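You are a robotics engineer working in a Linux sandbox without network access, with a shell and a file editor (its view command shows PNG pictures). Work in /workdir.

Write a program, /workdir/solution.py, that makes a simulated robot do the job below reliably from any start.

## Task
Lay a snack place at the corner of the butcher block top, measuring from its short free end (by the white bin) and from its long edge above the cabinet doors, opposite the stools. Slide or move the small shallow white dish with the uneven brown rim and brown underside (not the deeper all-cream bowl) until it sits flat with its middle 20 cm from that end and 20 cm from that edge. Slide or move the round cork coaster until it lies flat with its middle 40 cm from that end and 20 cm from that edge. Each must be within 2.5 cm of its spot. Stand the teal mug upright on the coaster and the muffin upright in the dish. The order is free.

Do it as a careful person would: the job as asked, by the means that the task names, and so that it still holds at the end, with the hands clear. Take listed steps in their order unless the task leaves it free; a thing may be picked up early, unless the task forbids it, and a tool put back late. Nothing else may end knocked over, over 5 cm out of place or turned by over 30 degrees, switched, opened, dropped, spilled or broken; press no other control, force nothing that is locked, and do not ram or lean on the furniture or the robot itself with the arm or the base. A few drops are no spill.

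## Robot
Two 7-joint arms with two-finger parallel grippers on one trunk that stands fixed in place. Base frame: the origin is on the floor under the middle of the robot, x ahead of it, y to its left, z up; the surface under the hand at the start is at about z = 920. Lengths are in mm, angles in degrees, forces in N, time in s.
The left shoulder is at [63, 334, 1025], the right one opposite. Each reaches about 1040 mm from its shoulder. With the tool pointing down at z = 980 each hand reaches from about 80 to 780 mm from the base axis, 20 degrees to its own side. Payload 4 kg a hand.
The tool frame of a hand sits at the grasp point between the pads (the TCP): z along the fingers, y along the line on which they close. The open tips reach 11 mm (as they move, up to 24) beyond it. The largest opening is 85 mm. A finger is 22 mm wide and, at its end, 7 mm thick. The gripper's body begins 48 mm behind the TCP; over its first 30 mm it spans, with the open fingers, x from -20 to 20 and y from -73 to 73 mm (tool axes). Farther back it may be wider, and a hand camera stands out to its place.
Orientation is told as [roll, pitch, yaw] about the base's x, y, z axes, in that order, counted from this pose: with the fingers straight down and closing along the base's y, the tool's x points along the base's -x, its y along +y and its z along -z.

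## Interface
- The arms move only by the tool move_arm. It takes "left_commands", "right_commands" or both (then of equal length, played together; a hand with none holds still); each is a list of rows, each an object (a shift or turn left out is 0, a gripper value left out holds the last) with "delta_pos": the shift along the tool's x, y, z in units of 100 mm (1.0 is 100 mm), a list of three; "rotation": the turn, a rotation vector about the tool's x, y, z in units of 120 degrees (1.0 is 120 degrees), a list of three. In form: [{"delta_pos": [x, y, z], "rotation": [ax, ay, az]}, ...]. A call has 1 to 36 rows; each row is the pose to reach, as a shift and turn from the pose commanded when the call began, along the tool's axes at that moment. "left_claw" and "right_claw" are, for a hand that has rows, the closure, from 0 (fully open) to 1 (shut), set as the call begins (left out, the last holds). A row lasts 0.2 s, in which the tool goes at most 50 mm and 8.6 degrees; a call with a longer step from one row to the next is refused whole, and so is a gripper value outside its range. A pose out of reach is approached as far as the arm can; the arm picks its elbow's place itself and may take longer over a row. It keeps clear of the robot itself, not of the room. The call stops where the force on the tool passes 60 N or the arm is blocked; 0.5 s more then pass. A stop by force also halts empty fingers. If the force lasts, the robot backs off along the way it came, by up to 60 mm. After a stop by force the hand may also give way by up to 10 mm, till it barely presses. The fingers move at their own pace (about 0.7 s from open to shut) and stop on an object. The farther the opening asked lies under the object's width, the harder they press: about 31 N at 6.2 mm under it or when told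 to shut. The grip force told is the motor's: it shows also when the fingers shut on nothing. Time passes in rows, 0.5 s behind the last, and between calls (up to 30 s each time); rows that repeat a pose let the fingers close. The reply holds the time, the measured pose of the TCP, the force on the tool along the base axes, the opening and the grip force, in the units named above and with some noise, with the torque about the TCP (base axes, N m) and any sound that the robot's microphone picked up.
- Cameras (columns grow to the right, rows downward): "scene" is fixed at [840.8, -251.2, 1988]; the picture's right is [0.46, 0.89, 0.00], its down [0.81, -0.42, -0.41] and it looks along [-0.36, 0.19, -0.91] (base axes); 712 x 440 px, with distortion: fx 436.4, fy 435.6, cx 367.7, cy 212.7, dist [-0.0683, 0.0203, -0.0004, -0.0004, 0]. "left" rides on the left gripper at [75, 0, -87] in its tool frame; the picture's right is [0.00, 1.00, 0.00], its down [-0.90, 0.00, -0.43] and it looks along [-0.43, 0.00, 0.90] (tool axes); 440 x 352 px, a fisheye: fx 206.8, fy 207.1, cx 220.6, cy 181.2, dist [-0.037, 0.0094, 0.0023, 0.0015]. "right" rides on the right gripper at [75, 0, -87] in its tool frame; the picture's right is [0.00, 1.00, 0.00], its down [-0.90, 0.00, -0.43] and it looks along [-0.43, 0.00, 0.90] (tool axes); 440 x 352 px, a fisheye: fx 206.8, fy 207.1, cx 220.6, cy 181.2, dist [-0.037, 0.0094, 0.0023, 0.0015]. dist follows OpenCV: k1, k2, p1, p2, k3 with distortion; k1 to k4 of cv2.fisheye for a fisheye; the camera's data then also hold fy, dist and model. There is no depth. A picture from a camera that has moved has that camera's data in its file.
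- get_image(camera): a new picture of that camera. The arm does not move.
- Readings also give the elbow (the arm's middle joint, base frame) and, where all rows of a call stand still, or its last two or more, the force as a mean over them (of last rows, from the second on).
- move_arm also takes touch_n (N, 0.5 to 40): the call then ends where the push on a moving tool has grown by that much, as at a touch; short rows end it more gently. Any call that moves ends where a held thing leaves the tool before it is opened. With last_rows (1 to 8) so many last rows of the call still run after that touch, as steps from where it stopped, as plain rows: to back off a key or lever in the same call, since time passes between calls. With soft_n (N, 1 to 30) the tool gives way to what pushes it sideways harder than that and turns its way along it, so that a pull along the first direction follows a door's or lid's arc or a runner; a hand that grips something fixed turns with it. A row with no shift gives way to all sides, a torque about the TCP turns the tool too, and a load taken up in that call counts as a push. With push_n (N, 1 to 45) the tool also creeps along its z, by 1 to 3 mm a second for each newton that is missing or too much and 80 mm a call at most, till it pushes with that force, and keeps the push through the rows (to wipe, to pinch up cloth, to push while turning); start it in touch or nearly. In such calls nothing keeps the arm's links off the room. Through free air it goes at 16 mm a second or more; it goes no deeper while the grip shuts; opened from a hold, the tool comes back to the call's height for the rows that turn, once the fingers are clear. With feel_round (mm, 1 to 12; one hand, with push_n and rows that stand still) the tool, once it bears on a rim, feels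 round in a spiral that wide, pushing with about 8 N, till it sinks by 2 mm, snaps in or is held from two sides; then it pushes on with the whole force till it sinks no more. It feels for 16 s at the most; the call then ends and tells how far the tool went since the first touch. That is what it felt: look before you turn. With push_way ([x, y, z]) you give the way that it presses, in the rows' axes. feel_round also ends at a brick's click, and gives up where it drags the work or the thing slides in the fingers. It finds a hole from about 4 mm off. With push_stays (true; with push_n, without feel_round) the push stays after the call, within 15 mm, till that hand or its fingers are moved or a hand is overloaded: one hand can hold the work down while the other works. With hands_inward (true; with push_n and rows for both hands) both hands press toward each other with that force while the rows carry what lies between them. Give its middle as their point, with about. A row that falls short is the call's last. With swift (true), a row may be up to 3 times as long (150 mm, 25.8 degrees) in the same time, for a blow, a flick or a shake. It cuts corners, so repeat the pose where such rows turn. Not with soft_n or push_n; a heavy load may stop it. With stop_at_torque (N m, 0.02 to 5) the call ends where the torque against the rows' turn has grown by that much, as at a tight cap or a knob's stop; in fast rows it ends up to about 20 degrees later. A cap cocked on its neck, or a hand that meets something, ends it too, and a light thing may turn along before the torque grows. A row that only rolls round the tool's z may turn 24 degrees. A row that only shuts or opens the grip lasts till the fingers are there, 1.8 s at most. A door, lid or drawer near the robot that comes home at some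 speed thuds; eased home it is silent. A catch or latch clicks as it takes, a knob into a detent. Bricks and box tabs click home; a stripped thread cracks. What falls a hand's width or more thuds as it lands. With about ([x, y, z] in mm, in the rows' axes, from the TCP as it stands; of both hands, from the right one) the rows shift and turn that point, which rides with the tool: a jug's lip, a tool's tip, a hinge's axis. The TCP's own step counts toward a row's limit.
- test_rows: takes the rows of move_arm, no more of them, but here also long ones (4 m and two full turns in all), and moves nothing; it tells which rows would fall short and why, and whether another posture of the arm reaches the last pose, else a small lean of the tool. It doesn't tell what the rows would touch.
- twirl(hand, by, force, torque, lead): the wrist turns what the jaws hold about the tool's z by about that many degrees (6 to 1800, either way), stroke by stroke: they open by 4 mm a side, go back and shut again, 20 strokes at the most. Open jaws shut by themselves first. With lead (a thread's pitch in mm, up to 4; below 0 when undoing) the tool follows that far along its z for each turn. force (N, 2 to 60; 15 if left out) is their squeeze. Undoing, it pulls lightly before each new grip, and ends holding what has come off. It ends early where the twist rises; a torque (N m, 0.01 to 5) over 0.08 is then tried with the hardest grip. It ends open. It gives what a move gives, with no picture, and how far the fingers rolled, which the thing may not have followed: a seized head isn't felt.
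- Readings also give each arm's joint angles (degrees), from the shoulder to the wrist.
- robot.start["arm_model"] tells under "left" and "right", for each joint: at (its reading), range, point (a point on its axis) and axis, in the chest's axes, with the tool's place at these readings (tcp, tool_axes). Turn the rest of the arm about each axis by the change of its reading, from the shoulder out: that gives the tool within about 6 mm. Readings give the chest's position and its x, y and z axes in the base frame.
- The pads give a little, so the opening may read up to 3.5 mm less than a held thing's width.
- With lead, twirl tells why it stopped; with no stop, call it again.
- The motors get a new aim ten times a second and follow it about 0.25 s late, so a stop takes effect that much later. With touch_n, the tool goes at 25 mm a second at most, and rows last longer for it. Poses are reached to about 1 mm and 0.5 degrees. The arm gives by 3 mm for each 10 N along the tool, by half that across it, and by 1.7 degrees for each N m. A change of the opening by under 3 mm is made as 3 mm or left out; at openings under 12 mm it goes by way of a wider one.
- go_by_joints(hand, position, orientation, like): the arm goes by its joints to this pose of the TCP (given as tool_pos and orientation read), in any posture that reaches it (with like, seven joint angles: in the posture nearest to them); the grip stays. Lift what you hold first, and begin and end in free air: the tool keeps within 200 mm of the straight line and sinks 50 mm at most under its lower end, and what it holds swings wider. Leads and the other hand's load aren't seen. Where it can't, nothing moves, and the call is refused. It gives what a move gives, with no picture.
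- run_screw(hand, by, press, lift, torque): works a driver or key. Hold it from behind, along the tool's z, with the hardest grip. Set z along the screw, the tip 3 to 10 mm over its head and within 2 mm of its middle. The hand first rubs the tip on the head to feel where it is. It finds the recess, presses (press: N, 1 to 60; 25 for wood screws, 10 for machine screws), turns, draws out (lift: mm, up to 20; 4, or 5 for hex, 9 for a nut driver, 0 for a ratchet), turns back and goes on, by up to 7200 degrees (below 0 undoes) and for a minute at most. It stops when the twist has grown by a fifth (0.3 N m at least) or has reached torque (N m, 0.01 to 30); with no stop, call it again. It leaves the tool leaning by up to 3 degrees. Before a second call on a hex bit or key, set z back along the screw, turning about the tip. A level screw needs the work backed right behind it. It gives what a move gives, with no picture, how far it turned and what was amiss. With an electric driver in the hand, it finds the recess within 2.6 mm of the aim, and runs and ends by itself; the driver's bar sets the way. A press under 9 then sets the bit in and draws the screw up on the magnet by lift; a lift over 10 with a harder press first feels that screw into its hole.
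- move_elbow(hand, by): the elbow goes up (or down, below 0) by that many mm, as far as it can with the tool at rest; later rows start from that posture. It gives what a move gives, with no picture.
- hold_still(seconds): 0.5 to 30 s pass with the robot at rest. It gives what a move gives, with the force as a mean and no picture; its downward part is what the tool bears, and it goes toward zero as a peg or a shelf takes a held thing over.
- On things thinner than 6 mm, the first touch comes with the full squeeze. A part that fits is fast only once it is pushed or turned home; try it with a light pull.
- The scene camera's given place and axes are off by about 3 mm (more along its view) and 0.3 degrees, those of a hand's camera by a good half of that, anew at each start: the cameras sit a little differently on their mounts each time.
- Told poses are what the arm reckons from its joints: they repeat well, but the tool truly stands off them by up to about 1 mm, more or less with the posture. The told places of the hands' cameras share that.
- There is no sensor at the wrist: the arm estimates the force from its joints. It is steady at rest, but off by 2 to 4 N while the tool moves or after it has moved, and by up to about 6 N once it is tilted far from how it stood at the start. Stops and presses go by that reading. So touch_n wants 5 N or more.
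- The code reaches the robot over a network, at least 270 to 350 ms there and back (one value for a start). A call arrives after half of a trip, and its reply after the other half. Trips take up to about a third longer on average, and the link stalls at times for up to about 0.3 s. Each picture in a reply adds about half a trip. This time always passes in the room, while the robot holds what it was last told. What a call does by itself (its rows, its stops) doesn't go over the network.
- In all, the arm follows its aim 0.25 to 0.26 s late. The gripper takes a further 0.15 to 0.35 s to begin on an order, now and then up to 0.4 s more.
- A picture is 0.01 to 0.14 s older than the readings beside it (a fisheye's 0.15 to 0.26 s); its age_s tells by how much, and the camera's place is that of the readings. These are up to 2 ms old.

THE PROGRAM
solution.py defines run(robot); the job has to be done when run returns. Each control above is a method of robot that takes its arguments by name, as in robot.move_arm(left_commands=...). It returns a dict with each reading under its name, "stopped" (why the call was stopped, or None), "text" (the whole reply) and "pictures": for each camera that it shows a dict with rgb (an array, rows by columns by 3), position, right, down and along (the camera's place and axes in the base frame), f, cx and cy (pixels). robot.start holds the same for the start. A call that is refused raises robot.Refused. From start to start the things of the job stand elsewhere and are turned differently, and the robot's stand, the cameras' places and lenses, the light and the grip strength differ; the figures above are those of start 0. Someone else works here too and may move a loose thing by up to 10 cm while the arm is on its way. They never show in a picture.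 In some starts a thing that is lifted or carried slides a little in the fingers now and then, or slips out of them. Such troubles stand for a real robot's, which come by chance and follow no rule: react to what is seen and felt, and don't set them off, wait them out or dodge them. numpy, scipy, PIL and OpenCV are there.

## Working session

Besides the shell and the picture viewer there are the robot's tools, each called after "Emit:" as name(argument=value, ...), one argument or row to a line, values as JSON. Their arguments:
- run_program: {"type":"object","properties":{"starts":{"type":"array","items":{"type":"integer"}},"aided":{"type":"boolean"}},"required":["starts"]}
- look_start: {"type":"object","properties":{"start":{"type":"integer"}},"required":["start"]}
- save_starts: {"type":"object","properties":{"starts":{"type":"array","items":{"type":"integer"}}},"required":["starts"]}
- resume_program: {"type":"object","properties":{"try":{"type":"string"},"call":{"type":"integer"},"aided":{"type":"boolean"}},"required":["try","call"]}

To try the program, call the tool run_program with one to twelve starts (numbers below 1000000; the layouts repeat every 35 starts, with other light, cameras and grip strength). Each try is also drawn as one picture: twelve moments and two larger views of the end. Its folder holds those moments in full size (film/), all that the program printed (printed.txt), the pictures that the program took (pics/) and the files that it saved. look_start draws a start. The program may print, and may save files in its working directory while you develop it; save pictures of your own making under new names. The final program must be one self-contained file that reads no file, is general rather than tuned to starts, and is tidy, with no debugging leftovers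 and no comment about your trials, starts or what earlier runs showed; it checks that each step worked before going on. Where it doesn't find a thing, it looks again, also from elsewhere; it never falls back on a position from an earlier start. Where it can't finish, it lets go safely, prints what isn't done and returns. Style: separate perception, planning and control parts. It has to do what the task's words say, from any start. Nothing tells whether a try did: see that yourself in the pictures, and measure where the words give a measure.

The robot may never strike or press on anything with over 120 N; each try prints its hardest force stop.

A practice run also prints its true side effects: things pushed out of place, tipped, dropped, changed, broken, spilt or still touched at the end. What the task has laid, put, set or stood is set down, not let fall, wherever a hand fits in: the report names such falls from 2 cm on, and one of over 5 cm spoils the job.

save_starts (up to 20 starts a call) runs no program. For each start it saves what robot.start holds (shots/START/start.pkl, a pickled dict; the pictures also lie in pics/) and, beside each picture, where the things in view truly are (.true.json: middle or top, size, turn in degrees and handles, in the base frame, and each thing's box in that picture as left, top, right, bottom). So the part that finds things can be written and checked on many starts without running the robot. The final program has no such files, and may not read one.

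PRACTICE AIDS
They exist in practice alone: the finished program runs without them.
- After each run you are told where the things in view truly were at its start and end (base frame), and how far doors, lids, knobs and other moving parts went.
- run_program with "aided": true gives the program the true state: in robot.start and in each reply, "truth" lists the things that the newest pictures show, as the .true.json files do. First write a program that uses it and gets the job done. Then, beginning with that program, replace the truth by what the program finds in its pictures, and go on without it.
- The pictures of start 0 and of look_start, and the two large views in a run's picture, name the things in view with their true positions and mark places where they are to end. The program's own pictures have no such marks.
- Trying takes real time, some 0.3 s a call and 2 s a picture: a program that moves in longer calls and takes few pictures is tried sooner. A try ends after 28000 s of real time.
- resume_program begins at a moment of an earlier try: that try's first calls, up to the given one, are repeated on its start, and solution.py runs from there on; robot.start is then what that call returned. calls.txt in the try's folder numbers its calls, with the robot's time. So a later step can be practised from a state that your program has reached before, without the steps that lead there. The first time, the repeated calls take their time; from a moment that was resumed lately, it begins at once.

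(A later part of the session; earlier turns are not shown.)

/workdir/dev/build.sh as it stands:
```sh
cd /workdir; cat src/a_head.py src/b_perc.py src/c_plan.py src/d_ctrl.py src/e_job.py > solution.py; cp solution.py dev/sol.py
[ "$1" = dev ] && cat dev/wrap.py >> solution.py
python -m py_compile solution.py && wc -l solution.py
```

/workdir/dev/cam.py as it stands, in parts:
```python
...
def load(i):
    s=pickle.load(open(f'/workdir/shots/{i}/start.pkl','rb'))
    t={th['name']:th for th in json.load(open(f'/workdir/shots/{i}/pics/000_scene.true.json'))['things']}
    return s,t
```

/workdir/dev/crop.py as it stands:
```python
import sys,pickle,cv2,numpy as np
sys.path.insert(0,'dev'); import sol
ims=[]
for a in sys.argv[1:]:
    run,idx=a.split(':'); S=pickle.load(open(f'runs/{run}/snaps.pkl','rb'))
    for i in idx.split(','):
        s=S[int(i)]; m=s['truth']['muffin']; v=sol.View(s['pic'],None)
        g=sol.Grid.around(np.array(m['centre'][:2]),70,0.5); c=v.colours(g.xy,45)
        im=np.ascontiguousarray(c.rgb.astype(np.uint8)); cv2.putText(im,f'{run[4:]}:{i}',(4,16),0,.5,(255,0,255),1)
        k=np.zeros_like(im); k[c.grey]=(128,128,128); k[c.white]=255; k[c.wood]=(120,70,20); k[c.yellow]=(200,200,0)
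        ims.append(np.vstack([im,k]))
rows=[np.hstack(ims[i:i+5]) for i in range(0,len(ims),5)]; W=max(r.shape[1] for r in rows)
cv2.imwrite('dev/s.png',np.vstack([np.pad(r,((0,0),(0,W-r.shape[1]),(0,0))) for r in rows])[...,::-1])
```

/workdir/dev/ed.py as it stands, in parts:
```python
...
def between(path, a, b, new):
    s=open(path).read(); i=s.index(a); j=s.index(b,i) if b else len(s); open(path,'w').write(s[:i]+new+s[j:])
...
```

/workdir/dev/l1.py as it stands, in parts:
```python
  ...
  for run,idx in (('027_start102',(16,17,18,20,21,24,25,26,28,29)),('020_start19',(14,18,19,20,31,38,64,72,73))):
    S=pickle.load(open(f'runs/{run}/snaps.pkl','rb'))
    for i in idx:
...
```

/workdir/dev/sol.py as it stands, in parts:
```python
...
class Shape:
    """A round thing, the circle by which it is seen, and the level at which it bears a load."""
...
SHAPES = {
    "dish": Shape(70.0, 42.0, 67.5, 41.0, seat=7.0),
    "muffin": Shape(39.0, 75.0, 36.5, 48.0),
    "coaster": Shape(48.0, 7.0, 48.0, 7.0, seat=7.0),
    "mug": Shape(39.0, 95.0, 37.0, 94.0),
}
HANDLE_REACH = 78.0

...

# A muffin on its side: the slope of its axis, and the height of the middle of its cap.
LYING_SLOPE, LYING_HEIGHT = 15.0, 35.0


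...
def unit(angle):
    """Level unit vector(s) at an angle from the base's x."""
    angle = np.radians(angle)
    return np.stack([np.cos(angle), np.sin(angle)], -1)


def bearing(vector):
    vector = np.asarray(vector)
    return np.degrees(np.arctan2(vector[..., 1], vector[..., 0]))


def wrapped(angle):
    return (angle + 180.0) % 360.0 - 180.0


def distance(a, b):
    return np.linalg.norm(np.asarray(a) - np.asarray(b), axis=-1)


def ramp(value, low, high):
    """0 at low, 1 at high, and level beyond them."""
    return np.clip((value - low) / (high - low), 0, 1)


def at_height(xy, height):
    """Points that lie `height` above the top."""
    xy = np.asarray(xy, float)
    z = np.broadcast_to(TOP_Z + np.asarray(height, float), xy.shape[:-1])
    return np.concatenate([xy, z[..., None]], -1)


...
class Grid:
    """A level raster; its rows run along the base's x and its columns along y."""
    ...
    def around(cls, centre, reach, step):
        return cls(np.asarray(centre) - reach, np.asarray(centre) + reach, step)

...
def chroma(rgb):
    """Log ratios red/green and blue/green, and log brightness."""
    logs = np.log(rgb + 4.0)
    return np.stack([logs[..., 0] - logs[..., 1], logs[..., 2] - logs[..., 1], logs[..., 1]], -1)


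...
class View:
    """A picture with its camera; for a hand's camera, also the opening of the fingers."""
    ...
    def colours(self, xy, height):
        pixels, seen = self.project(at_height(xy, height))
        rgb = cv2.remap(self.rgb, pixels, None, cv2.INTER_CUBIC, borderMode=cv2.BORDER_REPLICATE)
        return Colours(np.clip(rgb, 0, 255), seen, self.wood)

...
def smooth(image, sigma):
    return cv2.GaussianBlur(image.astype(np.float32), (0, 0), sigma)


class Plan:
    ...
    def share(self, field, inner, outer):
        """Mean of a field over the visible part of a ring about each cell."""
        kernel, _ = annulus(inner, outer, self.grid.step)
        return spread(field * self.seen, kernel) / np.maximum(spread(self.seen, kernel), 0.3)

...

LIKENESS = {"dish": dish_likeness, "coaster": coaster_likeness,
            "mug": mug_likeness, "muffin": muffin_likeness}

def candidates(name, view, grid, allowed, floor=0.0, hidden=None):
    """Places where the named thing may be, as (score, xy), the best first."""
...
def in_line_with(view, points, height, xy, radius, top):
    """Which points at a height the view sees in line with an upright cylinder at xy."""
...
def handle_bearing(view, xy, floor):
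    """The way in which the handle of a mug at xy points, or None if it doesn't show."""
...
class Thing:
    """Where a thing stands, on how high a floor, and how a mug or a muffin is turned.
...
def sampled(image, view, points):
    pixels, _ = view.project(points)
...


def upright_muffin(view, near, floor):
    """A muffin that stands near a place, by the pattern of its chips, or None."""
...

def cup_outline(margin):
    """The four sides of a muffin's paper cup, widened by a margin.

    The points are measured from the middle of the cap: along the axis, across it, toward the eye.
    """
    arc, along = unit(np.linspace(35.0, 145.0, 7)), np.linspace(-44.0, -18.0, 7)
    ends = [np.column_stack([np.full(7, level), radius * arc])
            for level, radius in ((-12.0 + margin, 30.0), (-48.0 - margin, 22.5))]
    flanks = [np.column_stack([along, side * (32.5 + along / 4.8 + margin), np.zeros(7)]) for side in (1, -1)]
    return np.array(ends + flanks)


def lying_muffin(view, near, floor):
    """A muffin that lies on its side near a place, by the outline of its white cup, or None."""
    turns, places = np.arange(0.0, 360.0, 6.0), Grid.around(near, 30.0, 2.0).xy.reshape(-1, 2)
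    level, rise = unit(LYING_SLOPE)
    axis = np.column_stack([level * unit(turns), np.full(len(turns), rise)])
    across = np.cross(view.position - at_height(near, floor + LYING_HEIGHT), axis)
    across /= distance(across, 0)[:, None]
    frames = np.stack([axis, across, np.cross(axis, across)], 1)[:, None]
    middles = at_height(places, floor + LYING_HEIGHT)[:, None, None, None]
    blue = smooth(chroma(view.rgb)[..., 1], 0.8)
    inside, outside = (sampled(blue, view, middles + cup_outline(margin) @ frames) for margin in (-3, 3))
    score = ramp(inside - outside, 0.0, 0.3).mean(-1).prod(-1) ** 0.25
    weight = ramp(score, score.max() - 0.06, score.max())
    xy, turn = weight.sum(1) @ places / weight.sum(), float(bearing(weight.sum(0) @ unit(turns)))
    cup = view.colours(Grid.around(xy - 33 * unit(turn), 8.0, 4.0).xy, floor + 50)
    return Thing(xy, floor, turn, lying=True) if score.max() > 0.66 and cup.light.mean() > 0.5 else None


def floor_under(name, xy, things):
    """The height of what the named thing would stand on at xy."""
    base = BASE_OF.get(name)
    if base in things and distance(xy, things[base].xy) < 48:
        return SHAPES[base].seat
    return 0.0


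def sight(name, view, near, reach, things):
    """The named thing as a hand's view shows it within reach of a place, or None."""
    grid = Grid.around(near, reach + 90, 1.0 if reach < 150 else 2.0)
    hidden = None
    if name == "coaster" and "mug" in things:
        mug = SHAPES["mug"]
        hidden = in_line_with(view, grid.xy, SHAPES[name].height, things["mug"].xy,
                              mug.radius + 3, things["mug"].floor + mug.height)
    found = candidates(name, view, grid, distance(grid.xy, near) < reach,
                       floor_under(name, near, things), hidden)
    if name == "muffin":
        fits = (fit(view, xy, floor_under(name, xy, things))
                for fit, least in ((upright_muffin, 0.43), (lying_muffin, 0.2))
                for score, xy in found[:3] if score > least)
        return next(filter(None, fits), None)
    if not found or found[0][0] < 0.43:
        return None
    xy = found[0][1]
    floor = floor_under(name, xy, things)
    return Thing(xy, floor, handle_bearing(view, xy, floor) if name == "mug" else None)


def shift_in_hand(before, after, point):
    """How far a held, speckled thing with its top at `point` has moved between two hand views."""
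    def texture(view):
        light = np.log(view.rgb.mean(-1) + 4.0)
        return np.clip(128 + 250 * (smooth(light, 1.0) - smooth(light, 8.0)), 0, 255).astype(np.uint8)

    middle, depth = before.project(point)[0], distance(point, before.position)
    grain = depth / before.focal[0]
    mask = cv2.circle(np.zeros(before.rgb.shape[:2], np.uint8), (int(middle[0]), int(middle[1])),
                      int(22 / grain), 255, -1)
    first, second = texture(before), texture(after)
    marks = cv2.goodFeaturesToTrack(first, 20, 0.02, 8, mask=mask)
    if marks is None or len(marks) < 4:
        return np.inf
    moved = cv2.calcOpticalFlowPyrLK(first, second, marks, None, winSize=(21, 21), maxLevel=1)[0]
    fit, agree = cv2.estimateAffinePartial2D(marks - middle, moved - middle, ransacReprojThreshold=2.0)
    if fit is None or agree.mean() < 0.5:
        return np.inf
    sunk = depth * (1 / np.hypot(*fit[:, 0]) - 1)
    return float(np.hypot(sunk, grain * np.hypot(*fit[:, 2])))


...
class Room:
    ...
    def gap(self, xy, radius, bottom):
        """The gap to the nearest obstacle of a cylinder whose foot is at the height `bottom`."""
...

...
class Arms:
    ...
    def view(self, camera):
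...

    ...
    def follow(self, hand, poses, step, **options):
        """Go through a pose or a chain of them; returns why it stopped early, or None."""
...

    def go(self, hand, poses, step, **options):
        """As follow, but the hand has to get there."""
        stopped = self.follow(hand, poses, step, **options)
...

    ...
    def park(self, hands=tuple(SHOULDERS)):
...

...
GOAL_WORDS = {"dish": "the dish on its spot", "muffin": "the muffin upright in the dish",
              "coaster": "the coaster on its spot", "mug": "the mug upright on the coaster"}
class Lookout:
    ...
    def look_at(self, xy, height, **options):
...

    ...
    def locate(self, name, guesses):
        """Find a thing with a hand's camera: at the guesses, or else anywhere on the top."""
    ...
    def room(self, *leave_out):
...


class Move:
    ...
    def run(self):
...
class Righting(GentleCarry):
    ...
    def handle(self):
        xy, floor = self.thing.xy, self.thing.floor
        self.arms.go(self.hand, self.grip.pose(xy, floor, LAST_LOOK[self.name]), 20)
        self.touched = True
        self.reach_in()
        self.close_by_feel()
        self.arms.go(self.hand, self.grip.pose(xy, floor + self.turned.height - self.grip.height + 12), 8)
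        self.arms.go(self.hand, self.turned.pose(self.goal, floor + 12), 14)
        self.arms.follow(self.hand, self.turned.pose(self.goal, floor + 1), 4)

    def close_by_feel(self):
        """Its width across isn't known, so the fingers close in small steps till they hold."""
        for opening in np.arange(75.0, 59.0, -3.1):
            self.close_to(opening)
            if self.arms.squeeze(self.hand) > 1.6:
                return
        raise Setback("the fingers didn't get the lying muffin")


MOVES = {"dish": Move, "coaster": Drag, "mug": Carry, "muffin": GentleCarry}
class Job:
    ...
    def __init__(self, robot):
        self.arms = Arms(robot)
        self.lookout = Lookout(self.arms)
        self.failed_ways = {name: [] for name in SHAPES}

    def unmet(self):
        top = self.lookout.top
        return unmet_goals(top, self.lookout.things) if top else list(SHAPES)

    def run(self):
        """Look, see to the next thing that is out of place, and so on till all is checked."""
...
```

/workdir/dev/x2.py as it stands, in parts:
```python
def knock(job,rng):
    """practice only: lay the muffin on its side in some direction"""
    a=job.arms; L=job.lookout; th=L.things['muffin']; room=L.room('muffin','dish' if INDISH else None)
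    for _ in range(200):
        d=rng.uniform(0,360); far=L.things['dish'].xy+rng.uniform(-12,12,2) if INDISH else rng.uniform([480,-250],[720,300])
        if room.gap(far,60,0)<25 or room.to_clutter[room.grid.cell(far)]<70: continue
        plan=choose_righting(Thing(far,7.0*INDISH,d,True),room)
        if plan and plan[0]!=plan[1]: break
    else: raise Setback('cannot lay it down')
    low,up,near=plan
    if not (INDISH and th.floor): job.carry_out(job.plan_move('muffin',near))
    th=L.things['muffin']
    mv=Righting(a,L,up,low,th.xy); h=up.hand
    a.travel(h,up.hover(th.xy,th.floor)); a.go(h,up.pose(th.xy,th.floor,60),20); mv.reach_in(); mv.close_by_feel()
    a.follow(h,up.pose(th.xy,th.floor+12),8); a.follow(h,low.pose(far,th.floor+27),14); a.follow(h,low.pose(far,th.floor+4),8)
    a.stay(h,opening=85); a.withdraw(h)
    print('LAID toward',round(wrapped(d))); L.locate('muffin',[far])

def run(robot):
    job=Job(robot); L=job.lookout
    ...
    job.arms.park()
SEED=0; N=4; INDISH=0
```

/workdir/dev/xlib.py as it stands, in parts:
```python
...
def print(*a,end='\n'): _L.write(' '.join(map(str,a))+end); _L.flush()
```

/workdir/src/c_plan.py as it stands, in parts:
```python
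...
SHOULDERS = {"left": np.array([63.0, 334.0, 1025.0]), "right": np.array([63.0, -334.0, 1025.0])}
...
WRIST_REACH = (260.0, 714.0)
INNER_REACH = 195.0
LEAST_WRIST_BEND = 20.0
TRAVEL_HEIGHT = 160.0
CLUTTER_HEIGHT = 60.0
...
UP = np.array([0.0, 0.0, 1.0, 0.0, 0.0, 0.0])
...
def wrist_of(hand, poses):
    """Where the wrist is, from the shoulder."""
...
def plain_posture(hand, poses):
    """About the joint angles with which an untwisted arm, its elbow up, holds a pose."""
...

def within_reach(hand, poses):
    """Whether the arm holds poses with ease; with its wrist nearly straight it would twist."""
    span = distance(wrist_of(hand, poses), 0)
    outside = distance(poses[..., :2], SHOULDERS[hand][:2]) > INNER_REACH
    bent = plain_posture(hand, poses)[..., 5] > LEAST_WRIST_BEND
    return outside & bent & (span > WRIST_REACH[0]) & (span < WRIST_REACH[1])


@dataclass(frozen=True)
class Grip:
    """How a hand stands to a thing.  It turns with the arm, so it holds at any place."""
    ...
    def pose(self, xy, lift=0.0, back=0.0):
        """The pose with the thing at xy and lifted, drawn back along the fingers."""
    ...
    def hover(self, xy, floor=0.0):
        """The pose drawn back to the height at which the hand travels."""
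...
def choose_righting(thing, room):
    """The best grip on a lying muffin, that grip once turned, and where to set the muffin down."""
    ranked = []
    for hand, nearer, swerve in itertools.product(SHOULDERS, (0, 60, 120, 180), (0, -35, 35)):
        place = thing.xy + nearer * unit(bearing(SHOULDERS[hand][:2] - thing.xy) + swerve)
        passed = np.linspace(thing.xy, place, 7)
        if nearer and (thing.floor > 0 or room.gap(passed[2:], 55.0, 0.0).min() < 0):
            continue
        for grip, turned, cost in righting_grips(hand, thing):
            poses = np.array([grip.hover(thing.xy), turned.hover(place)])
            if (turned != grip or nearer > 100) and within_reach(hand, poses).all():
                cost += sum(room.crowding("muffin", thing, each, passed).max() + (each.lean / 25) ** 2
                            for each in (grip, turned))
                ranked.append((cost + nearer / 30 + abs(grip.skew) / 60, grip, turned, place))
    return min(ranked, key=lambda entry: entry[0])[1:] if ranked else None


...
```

View /workdir/dev/s.png

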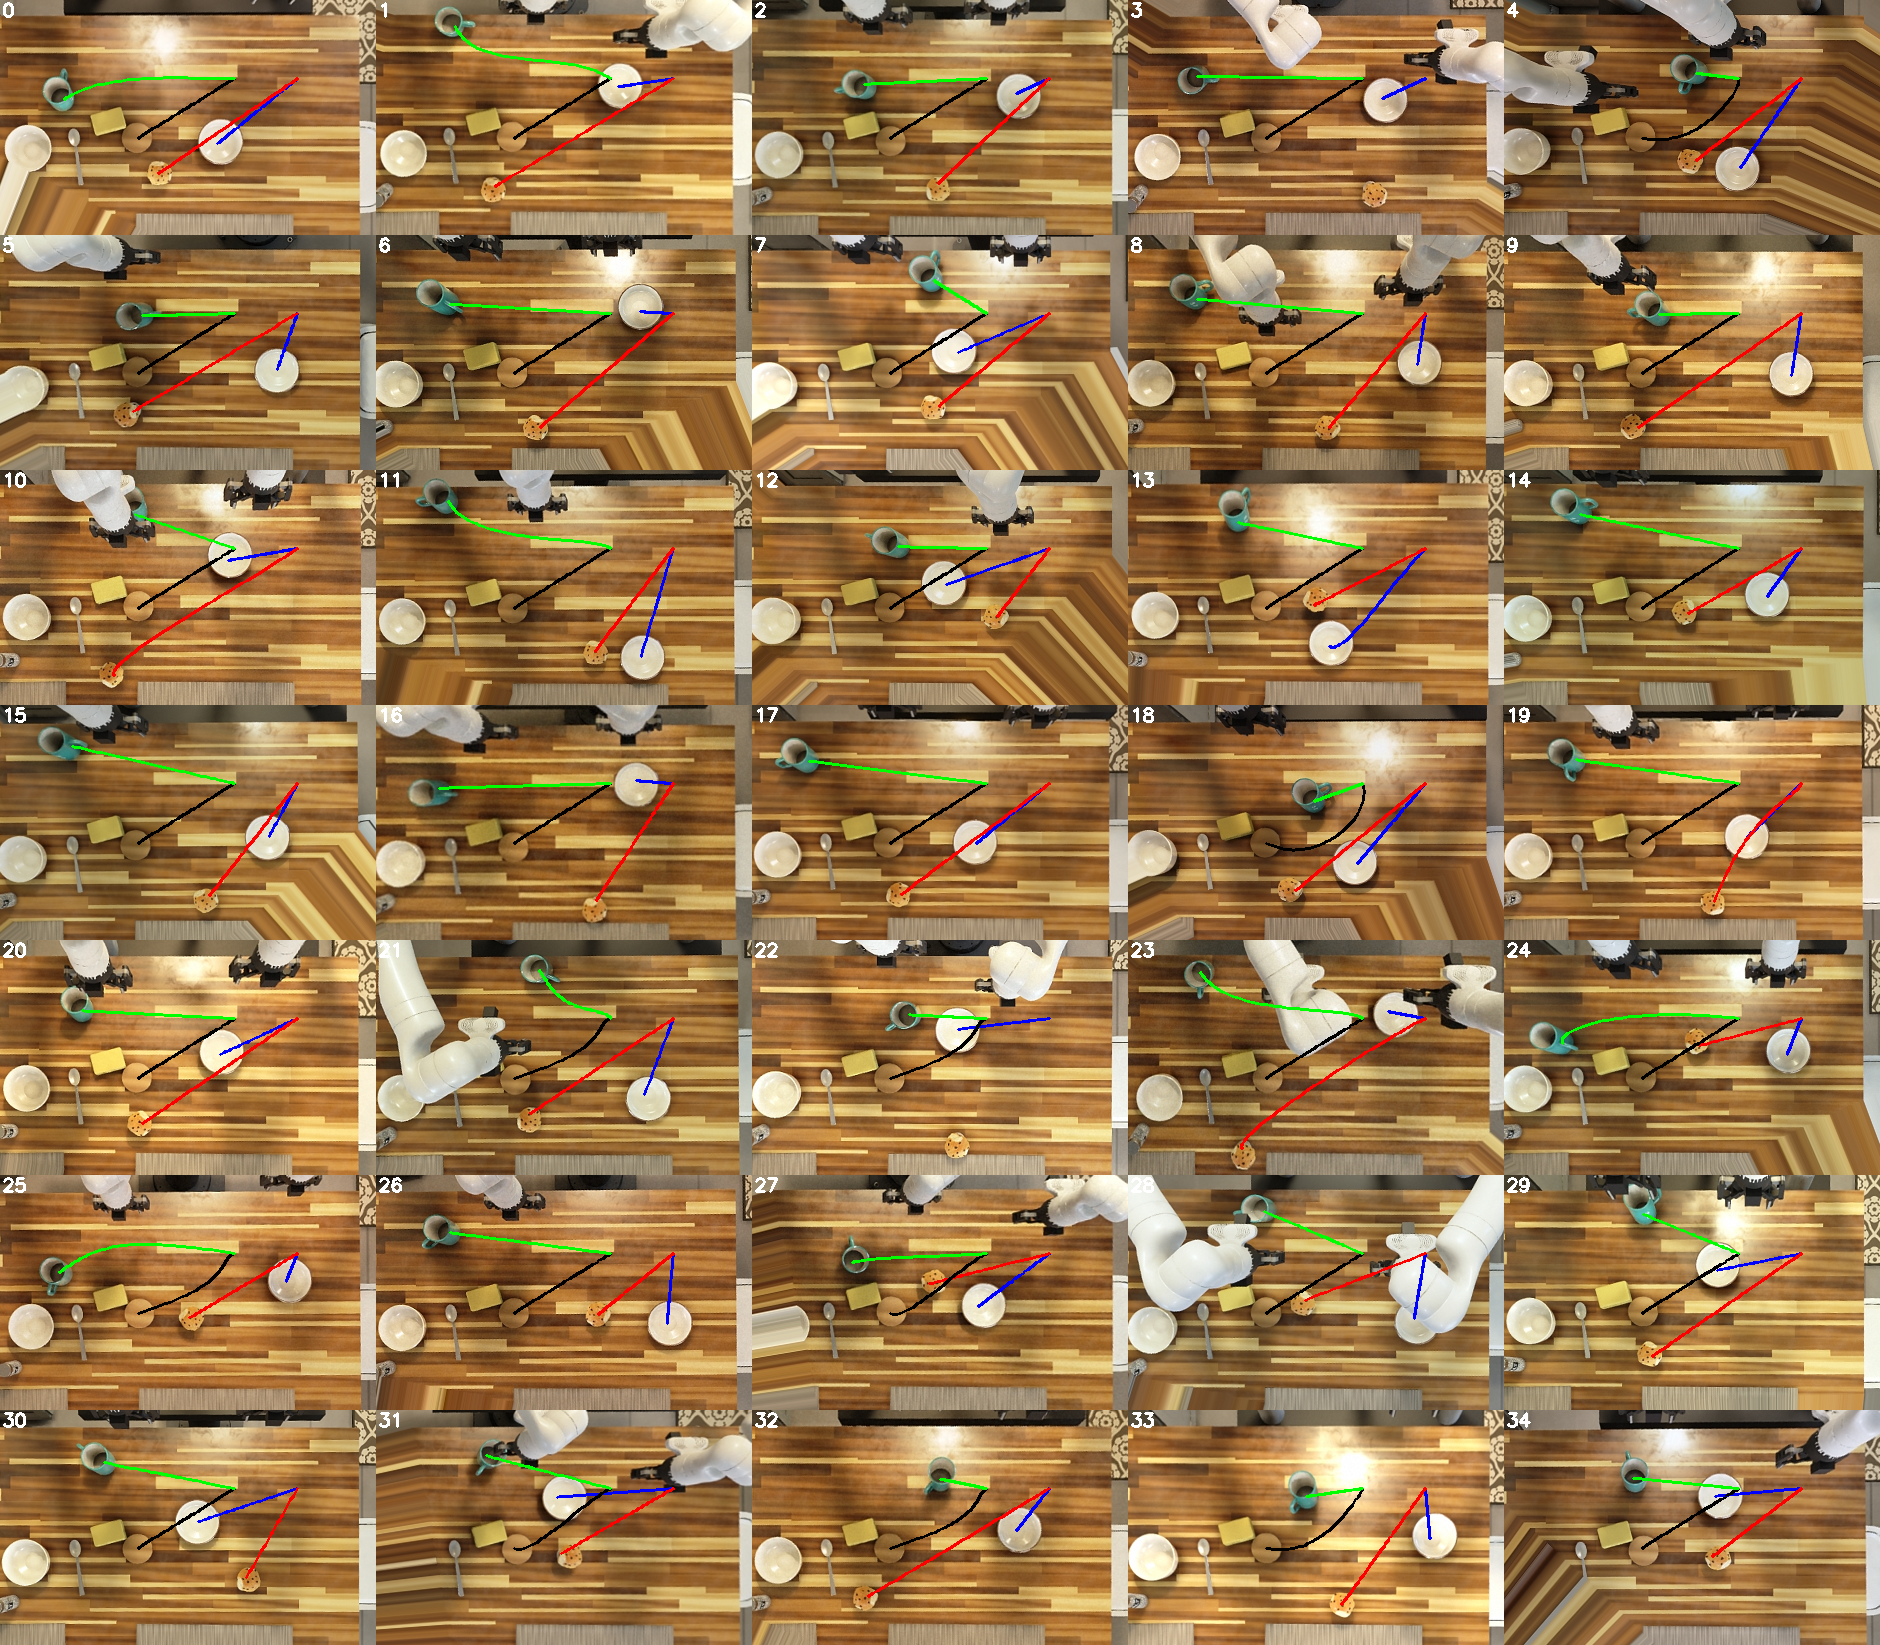

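```bash
cd /workdir && diff <(sed 's/ [0-9.]*$//' /tmp/p1_before.txt) <(sed 's/ [0-9.]*$//' /tmp/p1_after.txt) | cut -c1-75; for f in runs/02[0-7]_*/log.txt; do m=$(grep -o "j3 -\?[0-9]*" $f | awk '{v=$2<0?-$2:$2; if(v>m)m=v} END{print m+0}'); [ $m -gt 22 ] && echo $f $m $(grep "GRIP muffin" $f | head -1 | cut -c1-100); done; ls -d runs/*_start3 runs/*_start22 runs/*_start38 runs/*_start57 2>/dev/null; python dev/crop.py 032_start13:16,18
```

```text
3,4c3,4
< 2 dish l L22 s0 c0/0/0 | muff l L36 s-30 rel257 c0/0/0 | coas r L10 s45 c
< 3 dish l L22 s0 c0/0/0 | muff r L48 s-10 rel334 c0/0/0 | coas r L10 s45 c
---
> 2 dish l L22 s0 c0/0/0 | muff r L36 s20 rel159 c0/0/0 | coas r L10 s45 c2
> 3 dish l L22 s0 c0/0/0 | muffin NONE | coas r L10 s45 c2/2/0 | mug r L0 s
22,23c22,23
< 21 dish r L22 s0 c0/0/0 | muff l L36 s-30 rel261 c0/0/0 | coas r L0 s45 c
< 22 dish l L22 s0 c0/0/0 | muff r L48 s0 rel72 c2/2/0 | coas r L10 s45 c2/
---
> 21 dish r L22 s0 c0/0/0 | muff r L12 s20 rel157 c0/0/0 | coas r L0 s45 c2
> 22 dish l L22 s0 c0/0/0 | muffin NONE | coas r L10 s45 c2/2/0 | mug l L8 
runs/020_start1/log.txt 25 GRIP muffin [ 816.7 -309.5] [480.9 257.7] ('right', 24, 20, 180.0, 0.0, 62.3) rel 78
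runs/020_start19/log.txt 24 GRIP muffin [849.9 -15.4] [477.9 254.6] ('right', 42, 10, 180.0, 0.0, 62.3) rel 84
runs/020_start22/log.txt 35 GRIP muffin [907.7 18. ] [529.9 311.2] ('right', 54, -10, 180.0, 0.0, 62.3) rel 83
runs/020_start28/log.txt 23 GRIP muffin [ 520.4 -221.6] [379.4 159.4] ('right', 12, -20, 180.0, 0.0, 62.3) rel 82
runs/020_start3/log.txt 24 GRIP muffin [872.5 36. ] [524.7 207.2] ('right', 48, -10, 180.0, 0.0, 64.7) rel 153
runs/020_start43/log.txt 27 GRIP muffin [735.1 53.4] [375.3 362.6] ('left', 18, 20, 180.0, 0.0, 64.7) rel 159
runs/023_start11/log.txt 28 GRIP muffin [796.3 -35.4] [479.3 206.6] ('right', 30, 0, 180.0, 0.0, 62.3) rel 78
runs/023_start19/log.txt 48 GRIP muffin [849.9 -15.4] [477.9 253.6] ('right', 42, 10, 180.0, 0.0, 62.3) rel 84
runs/023_start8/log.txt 41 GRIP muffin [735.3 56.5] [371.6 364.8] ('left', 18, 20, 180.0, 0.0, 64.7) rel 158
runs/027_start101/log.txt 25 GRIP muffin [677.7 -45.5] [478.9 309.7] ('left', 18, -30, 180.0, 0.0, 65.0) rel 254
runs/027_start120/log.txt 31 GRIP muffin [780.6 -21.5] [427.8 259.7] ('left', 30, 0, 180.0, 0.0, 67.8) rel 154
runs/027_start122/log.txt 29 GRIP muffin [ 822.5 -311.5] [478.5 162.5] ('right', 24, 20, 180.0, 0.0, 67.8) rel 158
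runs/027_start125/log.txt 33 GRIP muffin [ 705.8 -184.6] [370.1 311.7] ('right', 18, -30, 180.0, 0.0, 64.6) rel 81
runs/027_start2/log.txt 24 GRIP muffin [807.5 3.5] [477.5 359.5] ('left', 36, -30, 180.0, 0.0, 65.0) rel 258
runs/005_start3
runs/010_start3
runs/014_start22
runs/014_start38
runs/020_start22
runs/020_start3
runs/026_start22
```

View /workdir/dev/s.png

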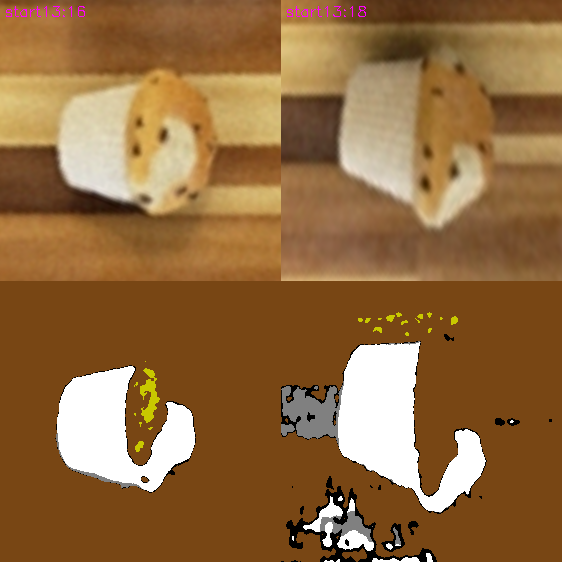

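```bash
cd /workdir && python - <<'EOF'
import sys; sys.path.insert(0,'dev'); from ed import *
between(C,'def within_reach','@dataclass(frozen=True)\nclass Grip','''def within_reach(hand, poses):
    span = distance(wrist_of(hand, poses), 0)
    outside = distance(poses[..., :2], SHOULDERS[hand][:2]) > INNER_REACH
    return outside & (span > WRIST_REACH[0]) & (span < WRIST_REACH[1])


''')
sub(C,'LEAST_WRIST_BEND = 20.0\n','LEAST_WRIST_BEND = 18.0  # the arm twists if the hand is swung with the wrist any straighter\n')
sub(C,'''            poses = np.array([grip.hover(thing.xy), turned.hover(place)])
            if (turned != grip or nearer > 100) and within_reach(hand, poses).all():
''','''            poses = np.array([grip.hover(thing.xy), grip.pose(thing.xy), turned.pose(place), turned.hover(place)])
            if ((turned != grip or nearer > 100) and within_reach(hand, poses).all()
                    and plain_posture(hand, poses)[:, 5].min() > LEAST_WRIST_BEND):
''')
sub(H,'''    "mug": Shape(39.0, 95.0, 37.0, 94.0),
''','''    "mug": Shape(39.0, 95.0, 37.0, 94.0),
    "cup": Shape(30.0, 60.0, 20.0, 42.0),  # the muffin's paper cup, on its side
''')
sub(P,'''LIKENESS = {"dish": dish_likeness, "coaster": coaster_likeness,
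            "mug": mug_likeness, "muffin": muffin_likeness}''','''def cup_likeness(plan, radius, line):
    """A small, bright patch that is paler than all round it."""
    tones = plan.colours
    paler = plan.share(tones.blue, 0, radius) - plan.share(tones.blue, 2 * radius, 2 * radius + line + 6)
    return ramp(paler, 0.05, 0.6) * ramp(plan.share(tones.light, 0, radius - 8), 0.3, 0.6)


LIKENESS = {"dish": dish_likeness, "coaster": coaster_likeness, "mug": mug_likeness,
            "muffin": muffin_likeness, "cup": cup_likeness}''')
between(P,'def cup_outline','def floor_under','''def cup_outline(margin):
    """The four sides of the muffin's paper cup, widened by a margin.

    The points are measured from the cup's middle: along its axis, across it, toward the eye.
    """
    arc, along = unit(np.linspace(35.0, 145.0, 7)), np.linspace(-14.0, 12.0, 7)
    ends = [np.column_stack([np.full(7, level), radius * arc])
            for level, radius in ((18.0 + margin, 30.0), (-18.0 - margin, 22.5))]
    flanks = [np.column_stack([along, side * (26.2 + 0.21 * along + margin), np.zeros(7)]) for side in (1, -1)]
    return np.array(ends + flanks)


def lying_muffin(view, near, floor):
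    """A muffin on its side, by the outline of its cup near a place, or None."""
    turns, places = np.arange(0.0, 360.0, 4.0), Grid.around(near, 21.0, 1.5).xy.reshape(-1, 2)
    level, rise = unit(LYING_SLOPE)
    height = floor + LYING_HEIGHT - CUP_TO_CAP * rise
    axis = np.column_stack([level * unit(turns), np.full(len(turns), rise)])
    across = np.cross(view.position - at_height(near, height), axis)
    across /= distance(across, 0)[:, None]
    frames = np.stack([axis, across, np.cross(axis, across)], 1)[:, None]
    blue, middles = smooth(chroma(view.rgb)[..., 1], 0.8), at_height(places, height)[:, None, None, None]
    inside, outside = (sampled(blue, view, middles + cup_outline(margin) @ frames) for margin in (-3, 3))
    score = ramp(inside - outside, 0.0, 0.3).mean(-1).prod(-1) ** 0.25
    if score.max() < 0.66:
        return None
    weight = ramp(score, score.max() - 0.06, score.max())
    xy, turn = weight.sum(1) @ places / weight.sum(), float(bearing(weight.sum(0) @ unit(turns)))
    return Thing(xy + CUP_TO_CAP * level * unit(turn), floor, turn, lying=True)


''')
sub(H,'''# A muffin on its side: the slope of its axis, and the height of the middle of its cap.
LYING_SLOPE, LYING_HEIGHT = 15.0, 35.0
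''','''# A muffin on its side: the slope of its axis, the height of its cap's middle, and the way
# there from its cup's middle.
LYING_SLOPE, LYING_HEIGHT, CUP_TO_CAP = 15.0, 35.0, 30.0
''')
between(P,'def sight(','def shift_in_hand','''def sight(name, view, near, reach, things):
    """The named thing as a hand's view shows it within reach of a place, or None."""
    grid = Grid.around(near, reach + 90, 1.0 if reach < 150 else 2.0)
    hidden = None
    if name == "coaster" and "mug" in things:
        mug = SHAPES["mug"]
        hidden = in_line_with(view, grid.xy, SHAPES[name].height, things["mug"].xy,
                              mug.radius + 3, things["mug"].floor + mug.height)

    def places(kind, within, least):
        found = candidates(kind, view, grid, distance(grid.xy, near) < within,
                           floor_under(name, near, things), hidden)
        for score, xy in found[:3]:
            if score > least:
                yield xy, floor_under(name, xy, things)

    if name == "muffin":
        upright = (upright_muffin(view, *place) for place in places(name, reach, 0.43))
        lying = (lying_muffin(view, *place) for place in places("cup", reach + CUP_TO_CAP, 0.3))
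        return next(filter(None, upright), None) or next(filter(None, lying), None)
    for xy, floor in places(name, reach, 0.43):
        return Thing(xy, floor, handle_bearing(view, xy, floor) if name == "mug" else None)
    return None


''')
sub(E,'self.failed_ways = {name: [] for name in SHAPES}','self.failed_ways = {name: [] for name in MOVES}')
sub(E,'if top else list(SHAPES)','if top else list(GOAL_WORDS)')
between(E,'''        self.arms.go(self.hand, self.grip.pose(xy, floor + self.turned.height''','''    def close_by_feel''','''        self.arms.follow(self.hand, self.grip.pose(xy, floor + self.turned.height - self.grip.height + 12), 8)
        self.arms.follow(self.hand, self.turned.pose(self.goal, floor + 12), 14)
        self.arms.follow(self.hand, self.arms.pose(self.hand) - 11 * UP, 4)

''')
EOF
bash dev/build.sh; cat > dev/l4.py <<'EOF'
import sys,glob,pickle; sys.path.insert(0,'dev'); from sol import *
from multiprocessing import Pool
def one(run):
    out=[]; S=pickle.load(open(run+'/snaps.pkl','rb')); seen=set()
    for i,s in enumerate(S):
        m=s['truth'].get('muffin')
        if not m or s['cam']=='scene' or (s['opening'] or 85)<80: continue
        v=View(s['pic'],s['opening']); c=np.array(m['centre'][:2]); key=(*(v.position//15),*c)
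        if key in seen: continue
        seen.add(key)
        aim=(v.position+v.axes[2]*(965-v.position[2])/v.axes[2][2])[:2]
        g=Grid.around(aim,340,2.); f=candidates('cup',v,g,distance(g.xy,aim)<250); hit=False
        obl=round(float(bearing([v.position[2]-955,distance(v.position[:2],c)])))
        for sc,xy in f[:3]:
            if sc<0.3: continue
            r=lying_muffin(v,xy,0); mine=m['tilt']>50 and distance(xy,c)<40
            if r and mine: hit=True; out.append(('ok',run[5:],i,round(float(sc),2),obl,(r.xy-10.5*unit(r.turn)-c).round().tolist(),round(r.turn)))
            elif r: out.append(('FALSE',run[5:],i,round(float(sc),2),obl,round(float(distance(xy,c))),m['tilt']))
        if m['tilt']>50 and not hit and distance(aim,c)<200: out.append(('MISS',run[5:],i,obl,[(round(float(a),2),round(float(distance(b,c)))) for a,b in f[:3]]))
    return out
if __name__=='__main__':
    for r in sorted(sum(Pool(2).map(one,sum([sorted(glob.glob('runs/'+p)) for p in sys.argv[1:]],[])),[])): print(*r)
EOF
python dev/l4.py '027_*' 020_start19 '032_*'
```

```text
1355 solution.py
FALSE 020_start19 17 0.45 60 606 70
FALSE 020_start19 27 0.35 59 603 70
FALSE 027_start102 17 0.48 39 308 76
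FALSE 027_start102 26 0.41 38 307 76
FALSE 027_start102 41 0.45 39 309 76
FALSE 027_start102 89 0.46 38 307 76
FALSE 027_start102 91 0.71 46 317 76
FALSE 027_start102 92 0.55 54 316 76
FALSE 027_start123 2 0.39 34 21 0
FALSE 027_start130 4 0.5 49 372 0
FALSE 032_start13 26 0.41 53 470 76
FALSE 032_start13 27 0.59 57 478 76
MISS 020_start19 24 28 [(0.45, 117), (0.35, 365), (0.16, 119)]
ok 020_start19 18 0.76 4 [2.0, -0.0] 161
ok 020_start19 20 0.79 4 [2.0, -0.0] 161
ok 020_start19 25 0.84 36 [4.0, 3.0] 158
ok 020_start19 31 0.6 26 [1.0, -0.0] 157
ok 020_start19 38 0.75 3 [2.0, -1.0] 160
ok 020_start19 50 0.64 21 [2.0, -1.0] 158
ok 020_start19 55 0.76 5 [2.0, -0.0] 160
ok 020_start19 64 0.64 24 [2.0, 0.0] 162
ok 020_start19 73 0.79 5 [1.0, -0.0] 161
ok 020_start19 87 0.64 24 [2.0, 0.0] 162
ok 027_start102 18 1.0 4 [4.0, -4.0] 175
ok 027_start102 18 1.0 4 [4.0, -4.0] 175
ok 027_start102 18 1.0 4 [4.0, -4.0] 176
ok 027_start102 24 1.0 15 [5.0, -3.0] 177
ok 027_start102 24 1.0 15 [6.0, -3.0] 177
ok 027_start102 24 1.0 15 [6.0, -3.0] 178
ok 027_start102 25 0.86 28 [4.0, -3.0] 166
ok 027_start102 26 0.87 38 [5.0, -4.0] 154
ok 027_start102 89 0.87 38 [4.0, -5.0] 163
ok 032_start101 28 0.58 1 [1.0, 1.0] 86
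ok 032_start101 30 0.68 26 [1.0, 1.0] 84
ok 032_start101 31 0.57 2 [1.0, 1.0] 85
ok 032_start101 41 0.88 8 [-0.0, -1.0] -81
ok 032_start101 42 0.98 2 [0.0, -2.0] -78
ok 032_start104 20 0.79 2 [0.0, 3.0] -82
ok 032_start104 35 0.85 3 [2.0, 1.0] -84
ok 032_start104 43 0.65 1 [3.0, 1.0] -4
ok 032_start104 44 0.91 29 [3.0, 5.0] -1
ok 032_start104 45 0.62 2 [3.0, 0.0] -4
ok 032_start125 27 0.91 3 [-1.0, -0.0] 147
ok 032_start13 16 0.71 2 [2.0, -0.0] 89
ok 032_start13 22 0.75 4 [2.0, 0.0] 88
```

```bash
cd /workdir && cat > dev/l5.py <<'EOF'
import sys,glob,pickle; sys.path.insert(0,'dev'); from sol import *
cases=[('020_start19',17),('020_start19',27),('027_start102',17),('027_start102',91),('027_start102',92),('027_start123',2),('027_start130',4),('032_start13',26),('032_start13',27),
('020_start19',18),('020_start19',31),('027_start102',18),('027_start102',25),('032_start101',28),('032_start101',41),('032_start104',20),('032_start104',43),('032_start125',27),('032_start13',16)]
ims=[]
for run,i in cases:
    s=pickle.load(open(f'runs/{run}/snaps.pkl','rb'))[i]; v=View(s['pic'],s['opening'])
    aim=(v.position+v.axes[2]*(965-v.position[2])/v.axes[2][2])[:2]
    g=Grid.around(aim,340,2.); f=candidates('cup',v,g,distance(g.xy,aim)<250)
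    for sc,xy in f[:3]:
        r=sc>0.3 and lying_muffin(v,xy,0)
        if r:
            loc=lambda al,ac:r.xy+np.array(al)[:,None,None]*unit(r.turn)+np.array(ac)[None,:,None]*unit(r.turn+90)
            c=v.colours(loc([-44,-38,-32,-26],[-15,-8,0,8,15]),48); k=v.colours(loc([0,5,10,15],[-20,-10,0,10,20]),58)
            print(run,i,'cup light p15',np.percentile(c.light,15).round(2),'std',c.light.std().round(2),'cap light',np.median(k.light).round(2),'red',np.median(k.red).round(2))
            im=np.ascontiguousarray(v.colours(Grid.around(r.xy,70,0.6).xy,45).rgb.astype(np.uint8)); cv2.putText(im,f'{run[9:]}:{i}',(4,16),0,.5,(255,0,255),1); ims.append(im); break
rows=[np.hstack(ims[i:i+5]) for i in range(0,len(ims),5)]; W=max(r.shape[1] for r in rows)
cv2.imwrite('dev/s.png',np.vstack([np.pad(r,((0,0),(0,W-r.shape[1]),(0,0))) for r in rows])[...,::-1])
EOF
python dev/l5.py
```

```text
020_start19 17 cup light p15 0.33 std 0.25 cap light 0.01 red -0.01
020_start19 27 cup light p15 0.34 std 0.12 cap light -0.13 red 0.04
027_start102 17 cup light p15 0.11 std 0.29 cap light 0.23 red -0.16
027_start102 91 cup light p15 0.17 std 0.31 cap light 0.27 red -0.08
027_start102 92 cup light p15 0.17 std 0.43 cap light -0.25 red 0.05
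027_start123 2 cup light p15 0.13 std 0.3 cap light 0.04 red 0.06
027_start130 4 cup light p15 0.27 std 0.24 cap light 0.03 red -0.05
032_start13 26 cup light p15 0.25 std 0.2 cap light 0.37 red -0.15
032_start13 27 cup light p15 0.32 std 0.26 cap light -0.12 red 0.05
020_start19 18 cup light p15 0.71 std 0.02 cap light 0.33 red -0.05
020_start19 31 cup light p15 0.61 std 0.1 cap light 0.06 red 0.03
027_start102 18 cup light p15 0.79 std 0.02 cap light 0.39 red -0.0
027_start102 25 cup light p15 0.8 std 0.02 cap light 0.47 red -0.07
032_start101 28 cup light p15 0.65 std 0.03 cap light 0.42 red -0.14
032_start101 41 cup light p15 0.65 std 0.03 cap light 0.38 red -0.1
032_start104 20 cup light p15 0.72 std 0.02 cap light 0.44 red -0.09
032_start104 43 cup light p15 0.68 std 0.02 cap light 0.42 red -0.09
032_start125 27 cup light p15 0.71 std 0.02 cap light 0.41 red -0.09
032_start13 16 cup light p15 0.69 std 0.03 cap light 0.57 red -0.23
```

View /workdir/dev/s.png

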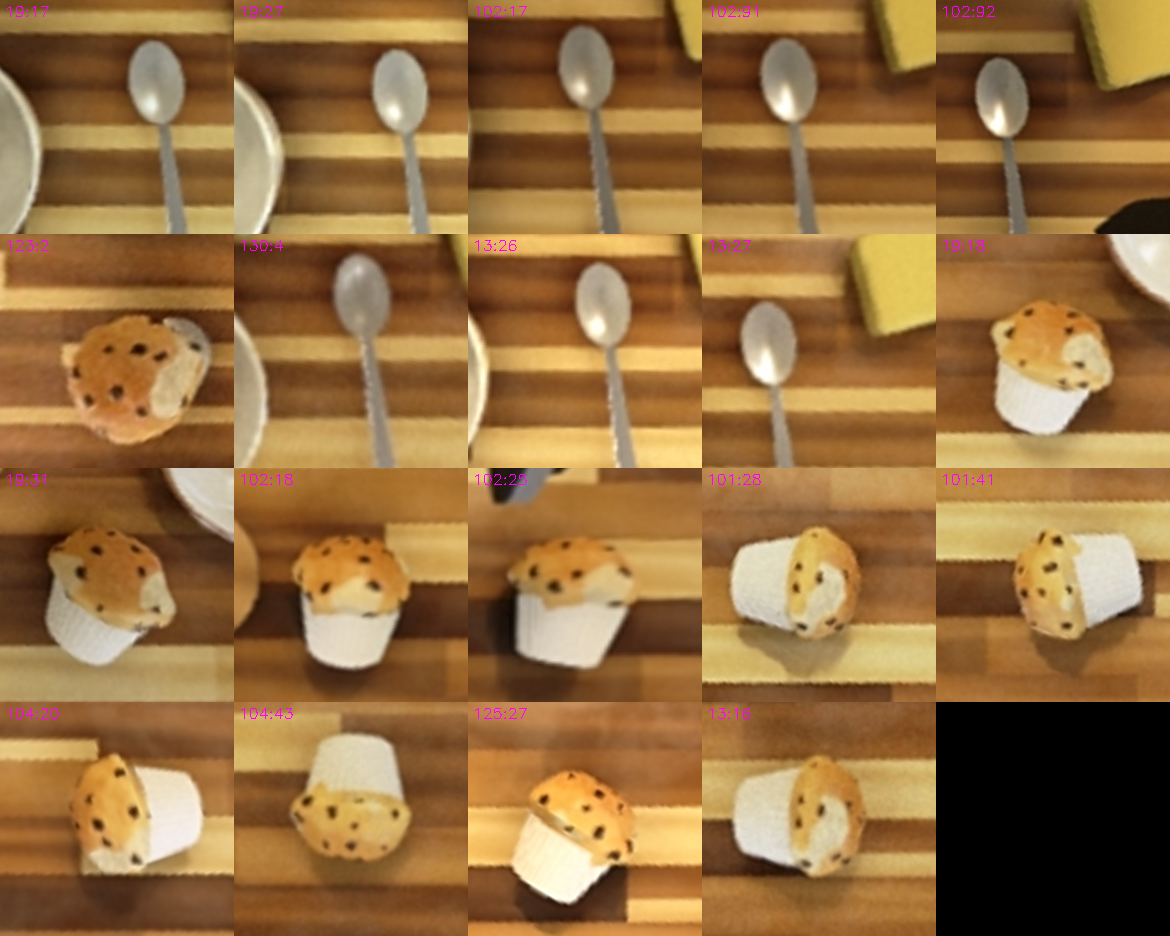

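```bash
cd /workdir && python - <<'EOF'
import sys; sys.path.insert(0,'dev'); from ed import *
sub(P,'''    if score.max() < 0.66:
        return None
    weight = ramp(score, score.max() - 0.06, score.max())
    xy, turn = weight.sum(1) @ places / weight.sum(), float(bearing(weight.sum(0) @ unit(turns)))
''','''    weight = ramp(score, score.max() - 0.06, score.max())
    xy, turn = weight.sum(1) @ places / weight.sum(), float(bearing(weight.sum(0) @ unit(turns)))
    patch = Grid([-15.0, -15.0], [3.0, 15.0], 6.0).xy @ [unit(turn), unit(turn + 90)]
    paper = view.colours(xy + patch, height + 21).light
    if score.max() < 0.62 or paper.mean() - 2 * paper.std() < 0.38:
        return None
''')
sub('dev/x2.py','N=4; INDISH=0','N=1; INDISH=1')
sub('dev/x2.py',"print('LAID toward',round(wrapped(d))); L.locate('muffin',[far])","print('LAID toward',round(wrapped(d)))\n    if INDISH==1: L.look_at(far,48); a.park(); a.view('scene'); L.things.pop('muffin'); return\n    L.locate('muffin',[far])")
sub('dev/x2.py',"if room.gap(far,60,0)<25 or","if room.gap(far,60,0)<25-25*INDISH or")
EOF
bash dev/build.sh; python dev/l4.py '027_*' 020_start19 '032_*' | awk '{print $1}' | uniq -c;  cat dev/sol.py dev/x2.py dev/wrap.py > solution.py
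```

```text
1357 solution.py
      1 MISS
     32 ok
```

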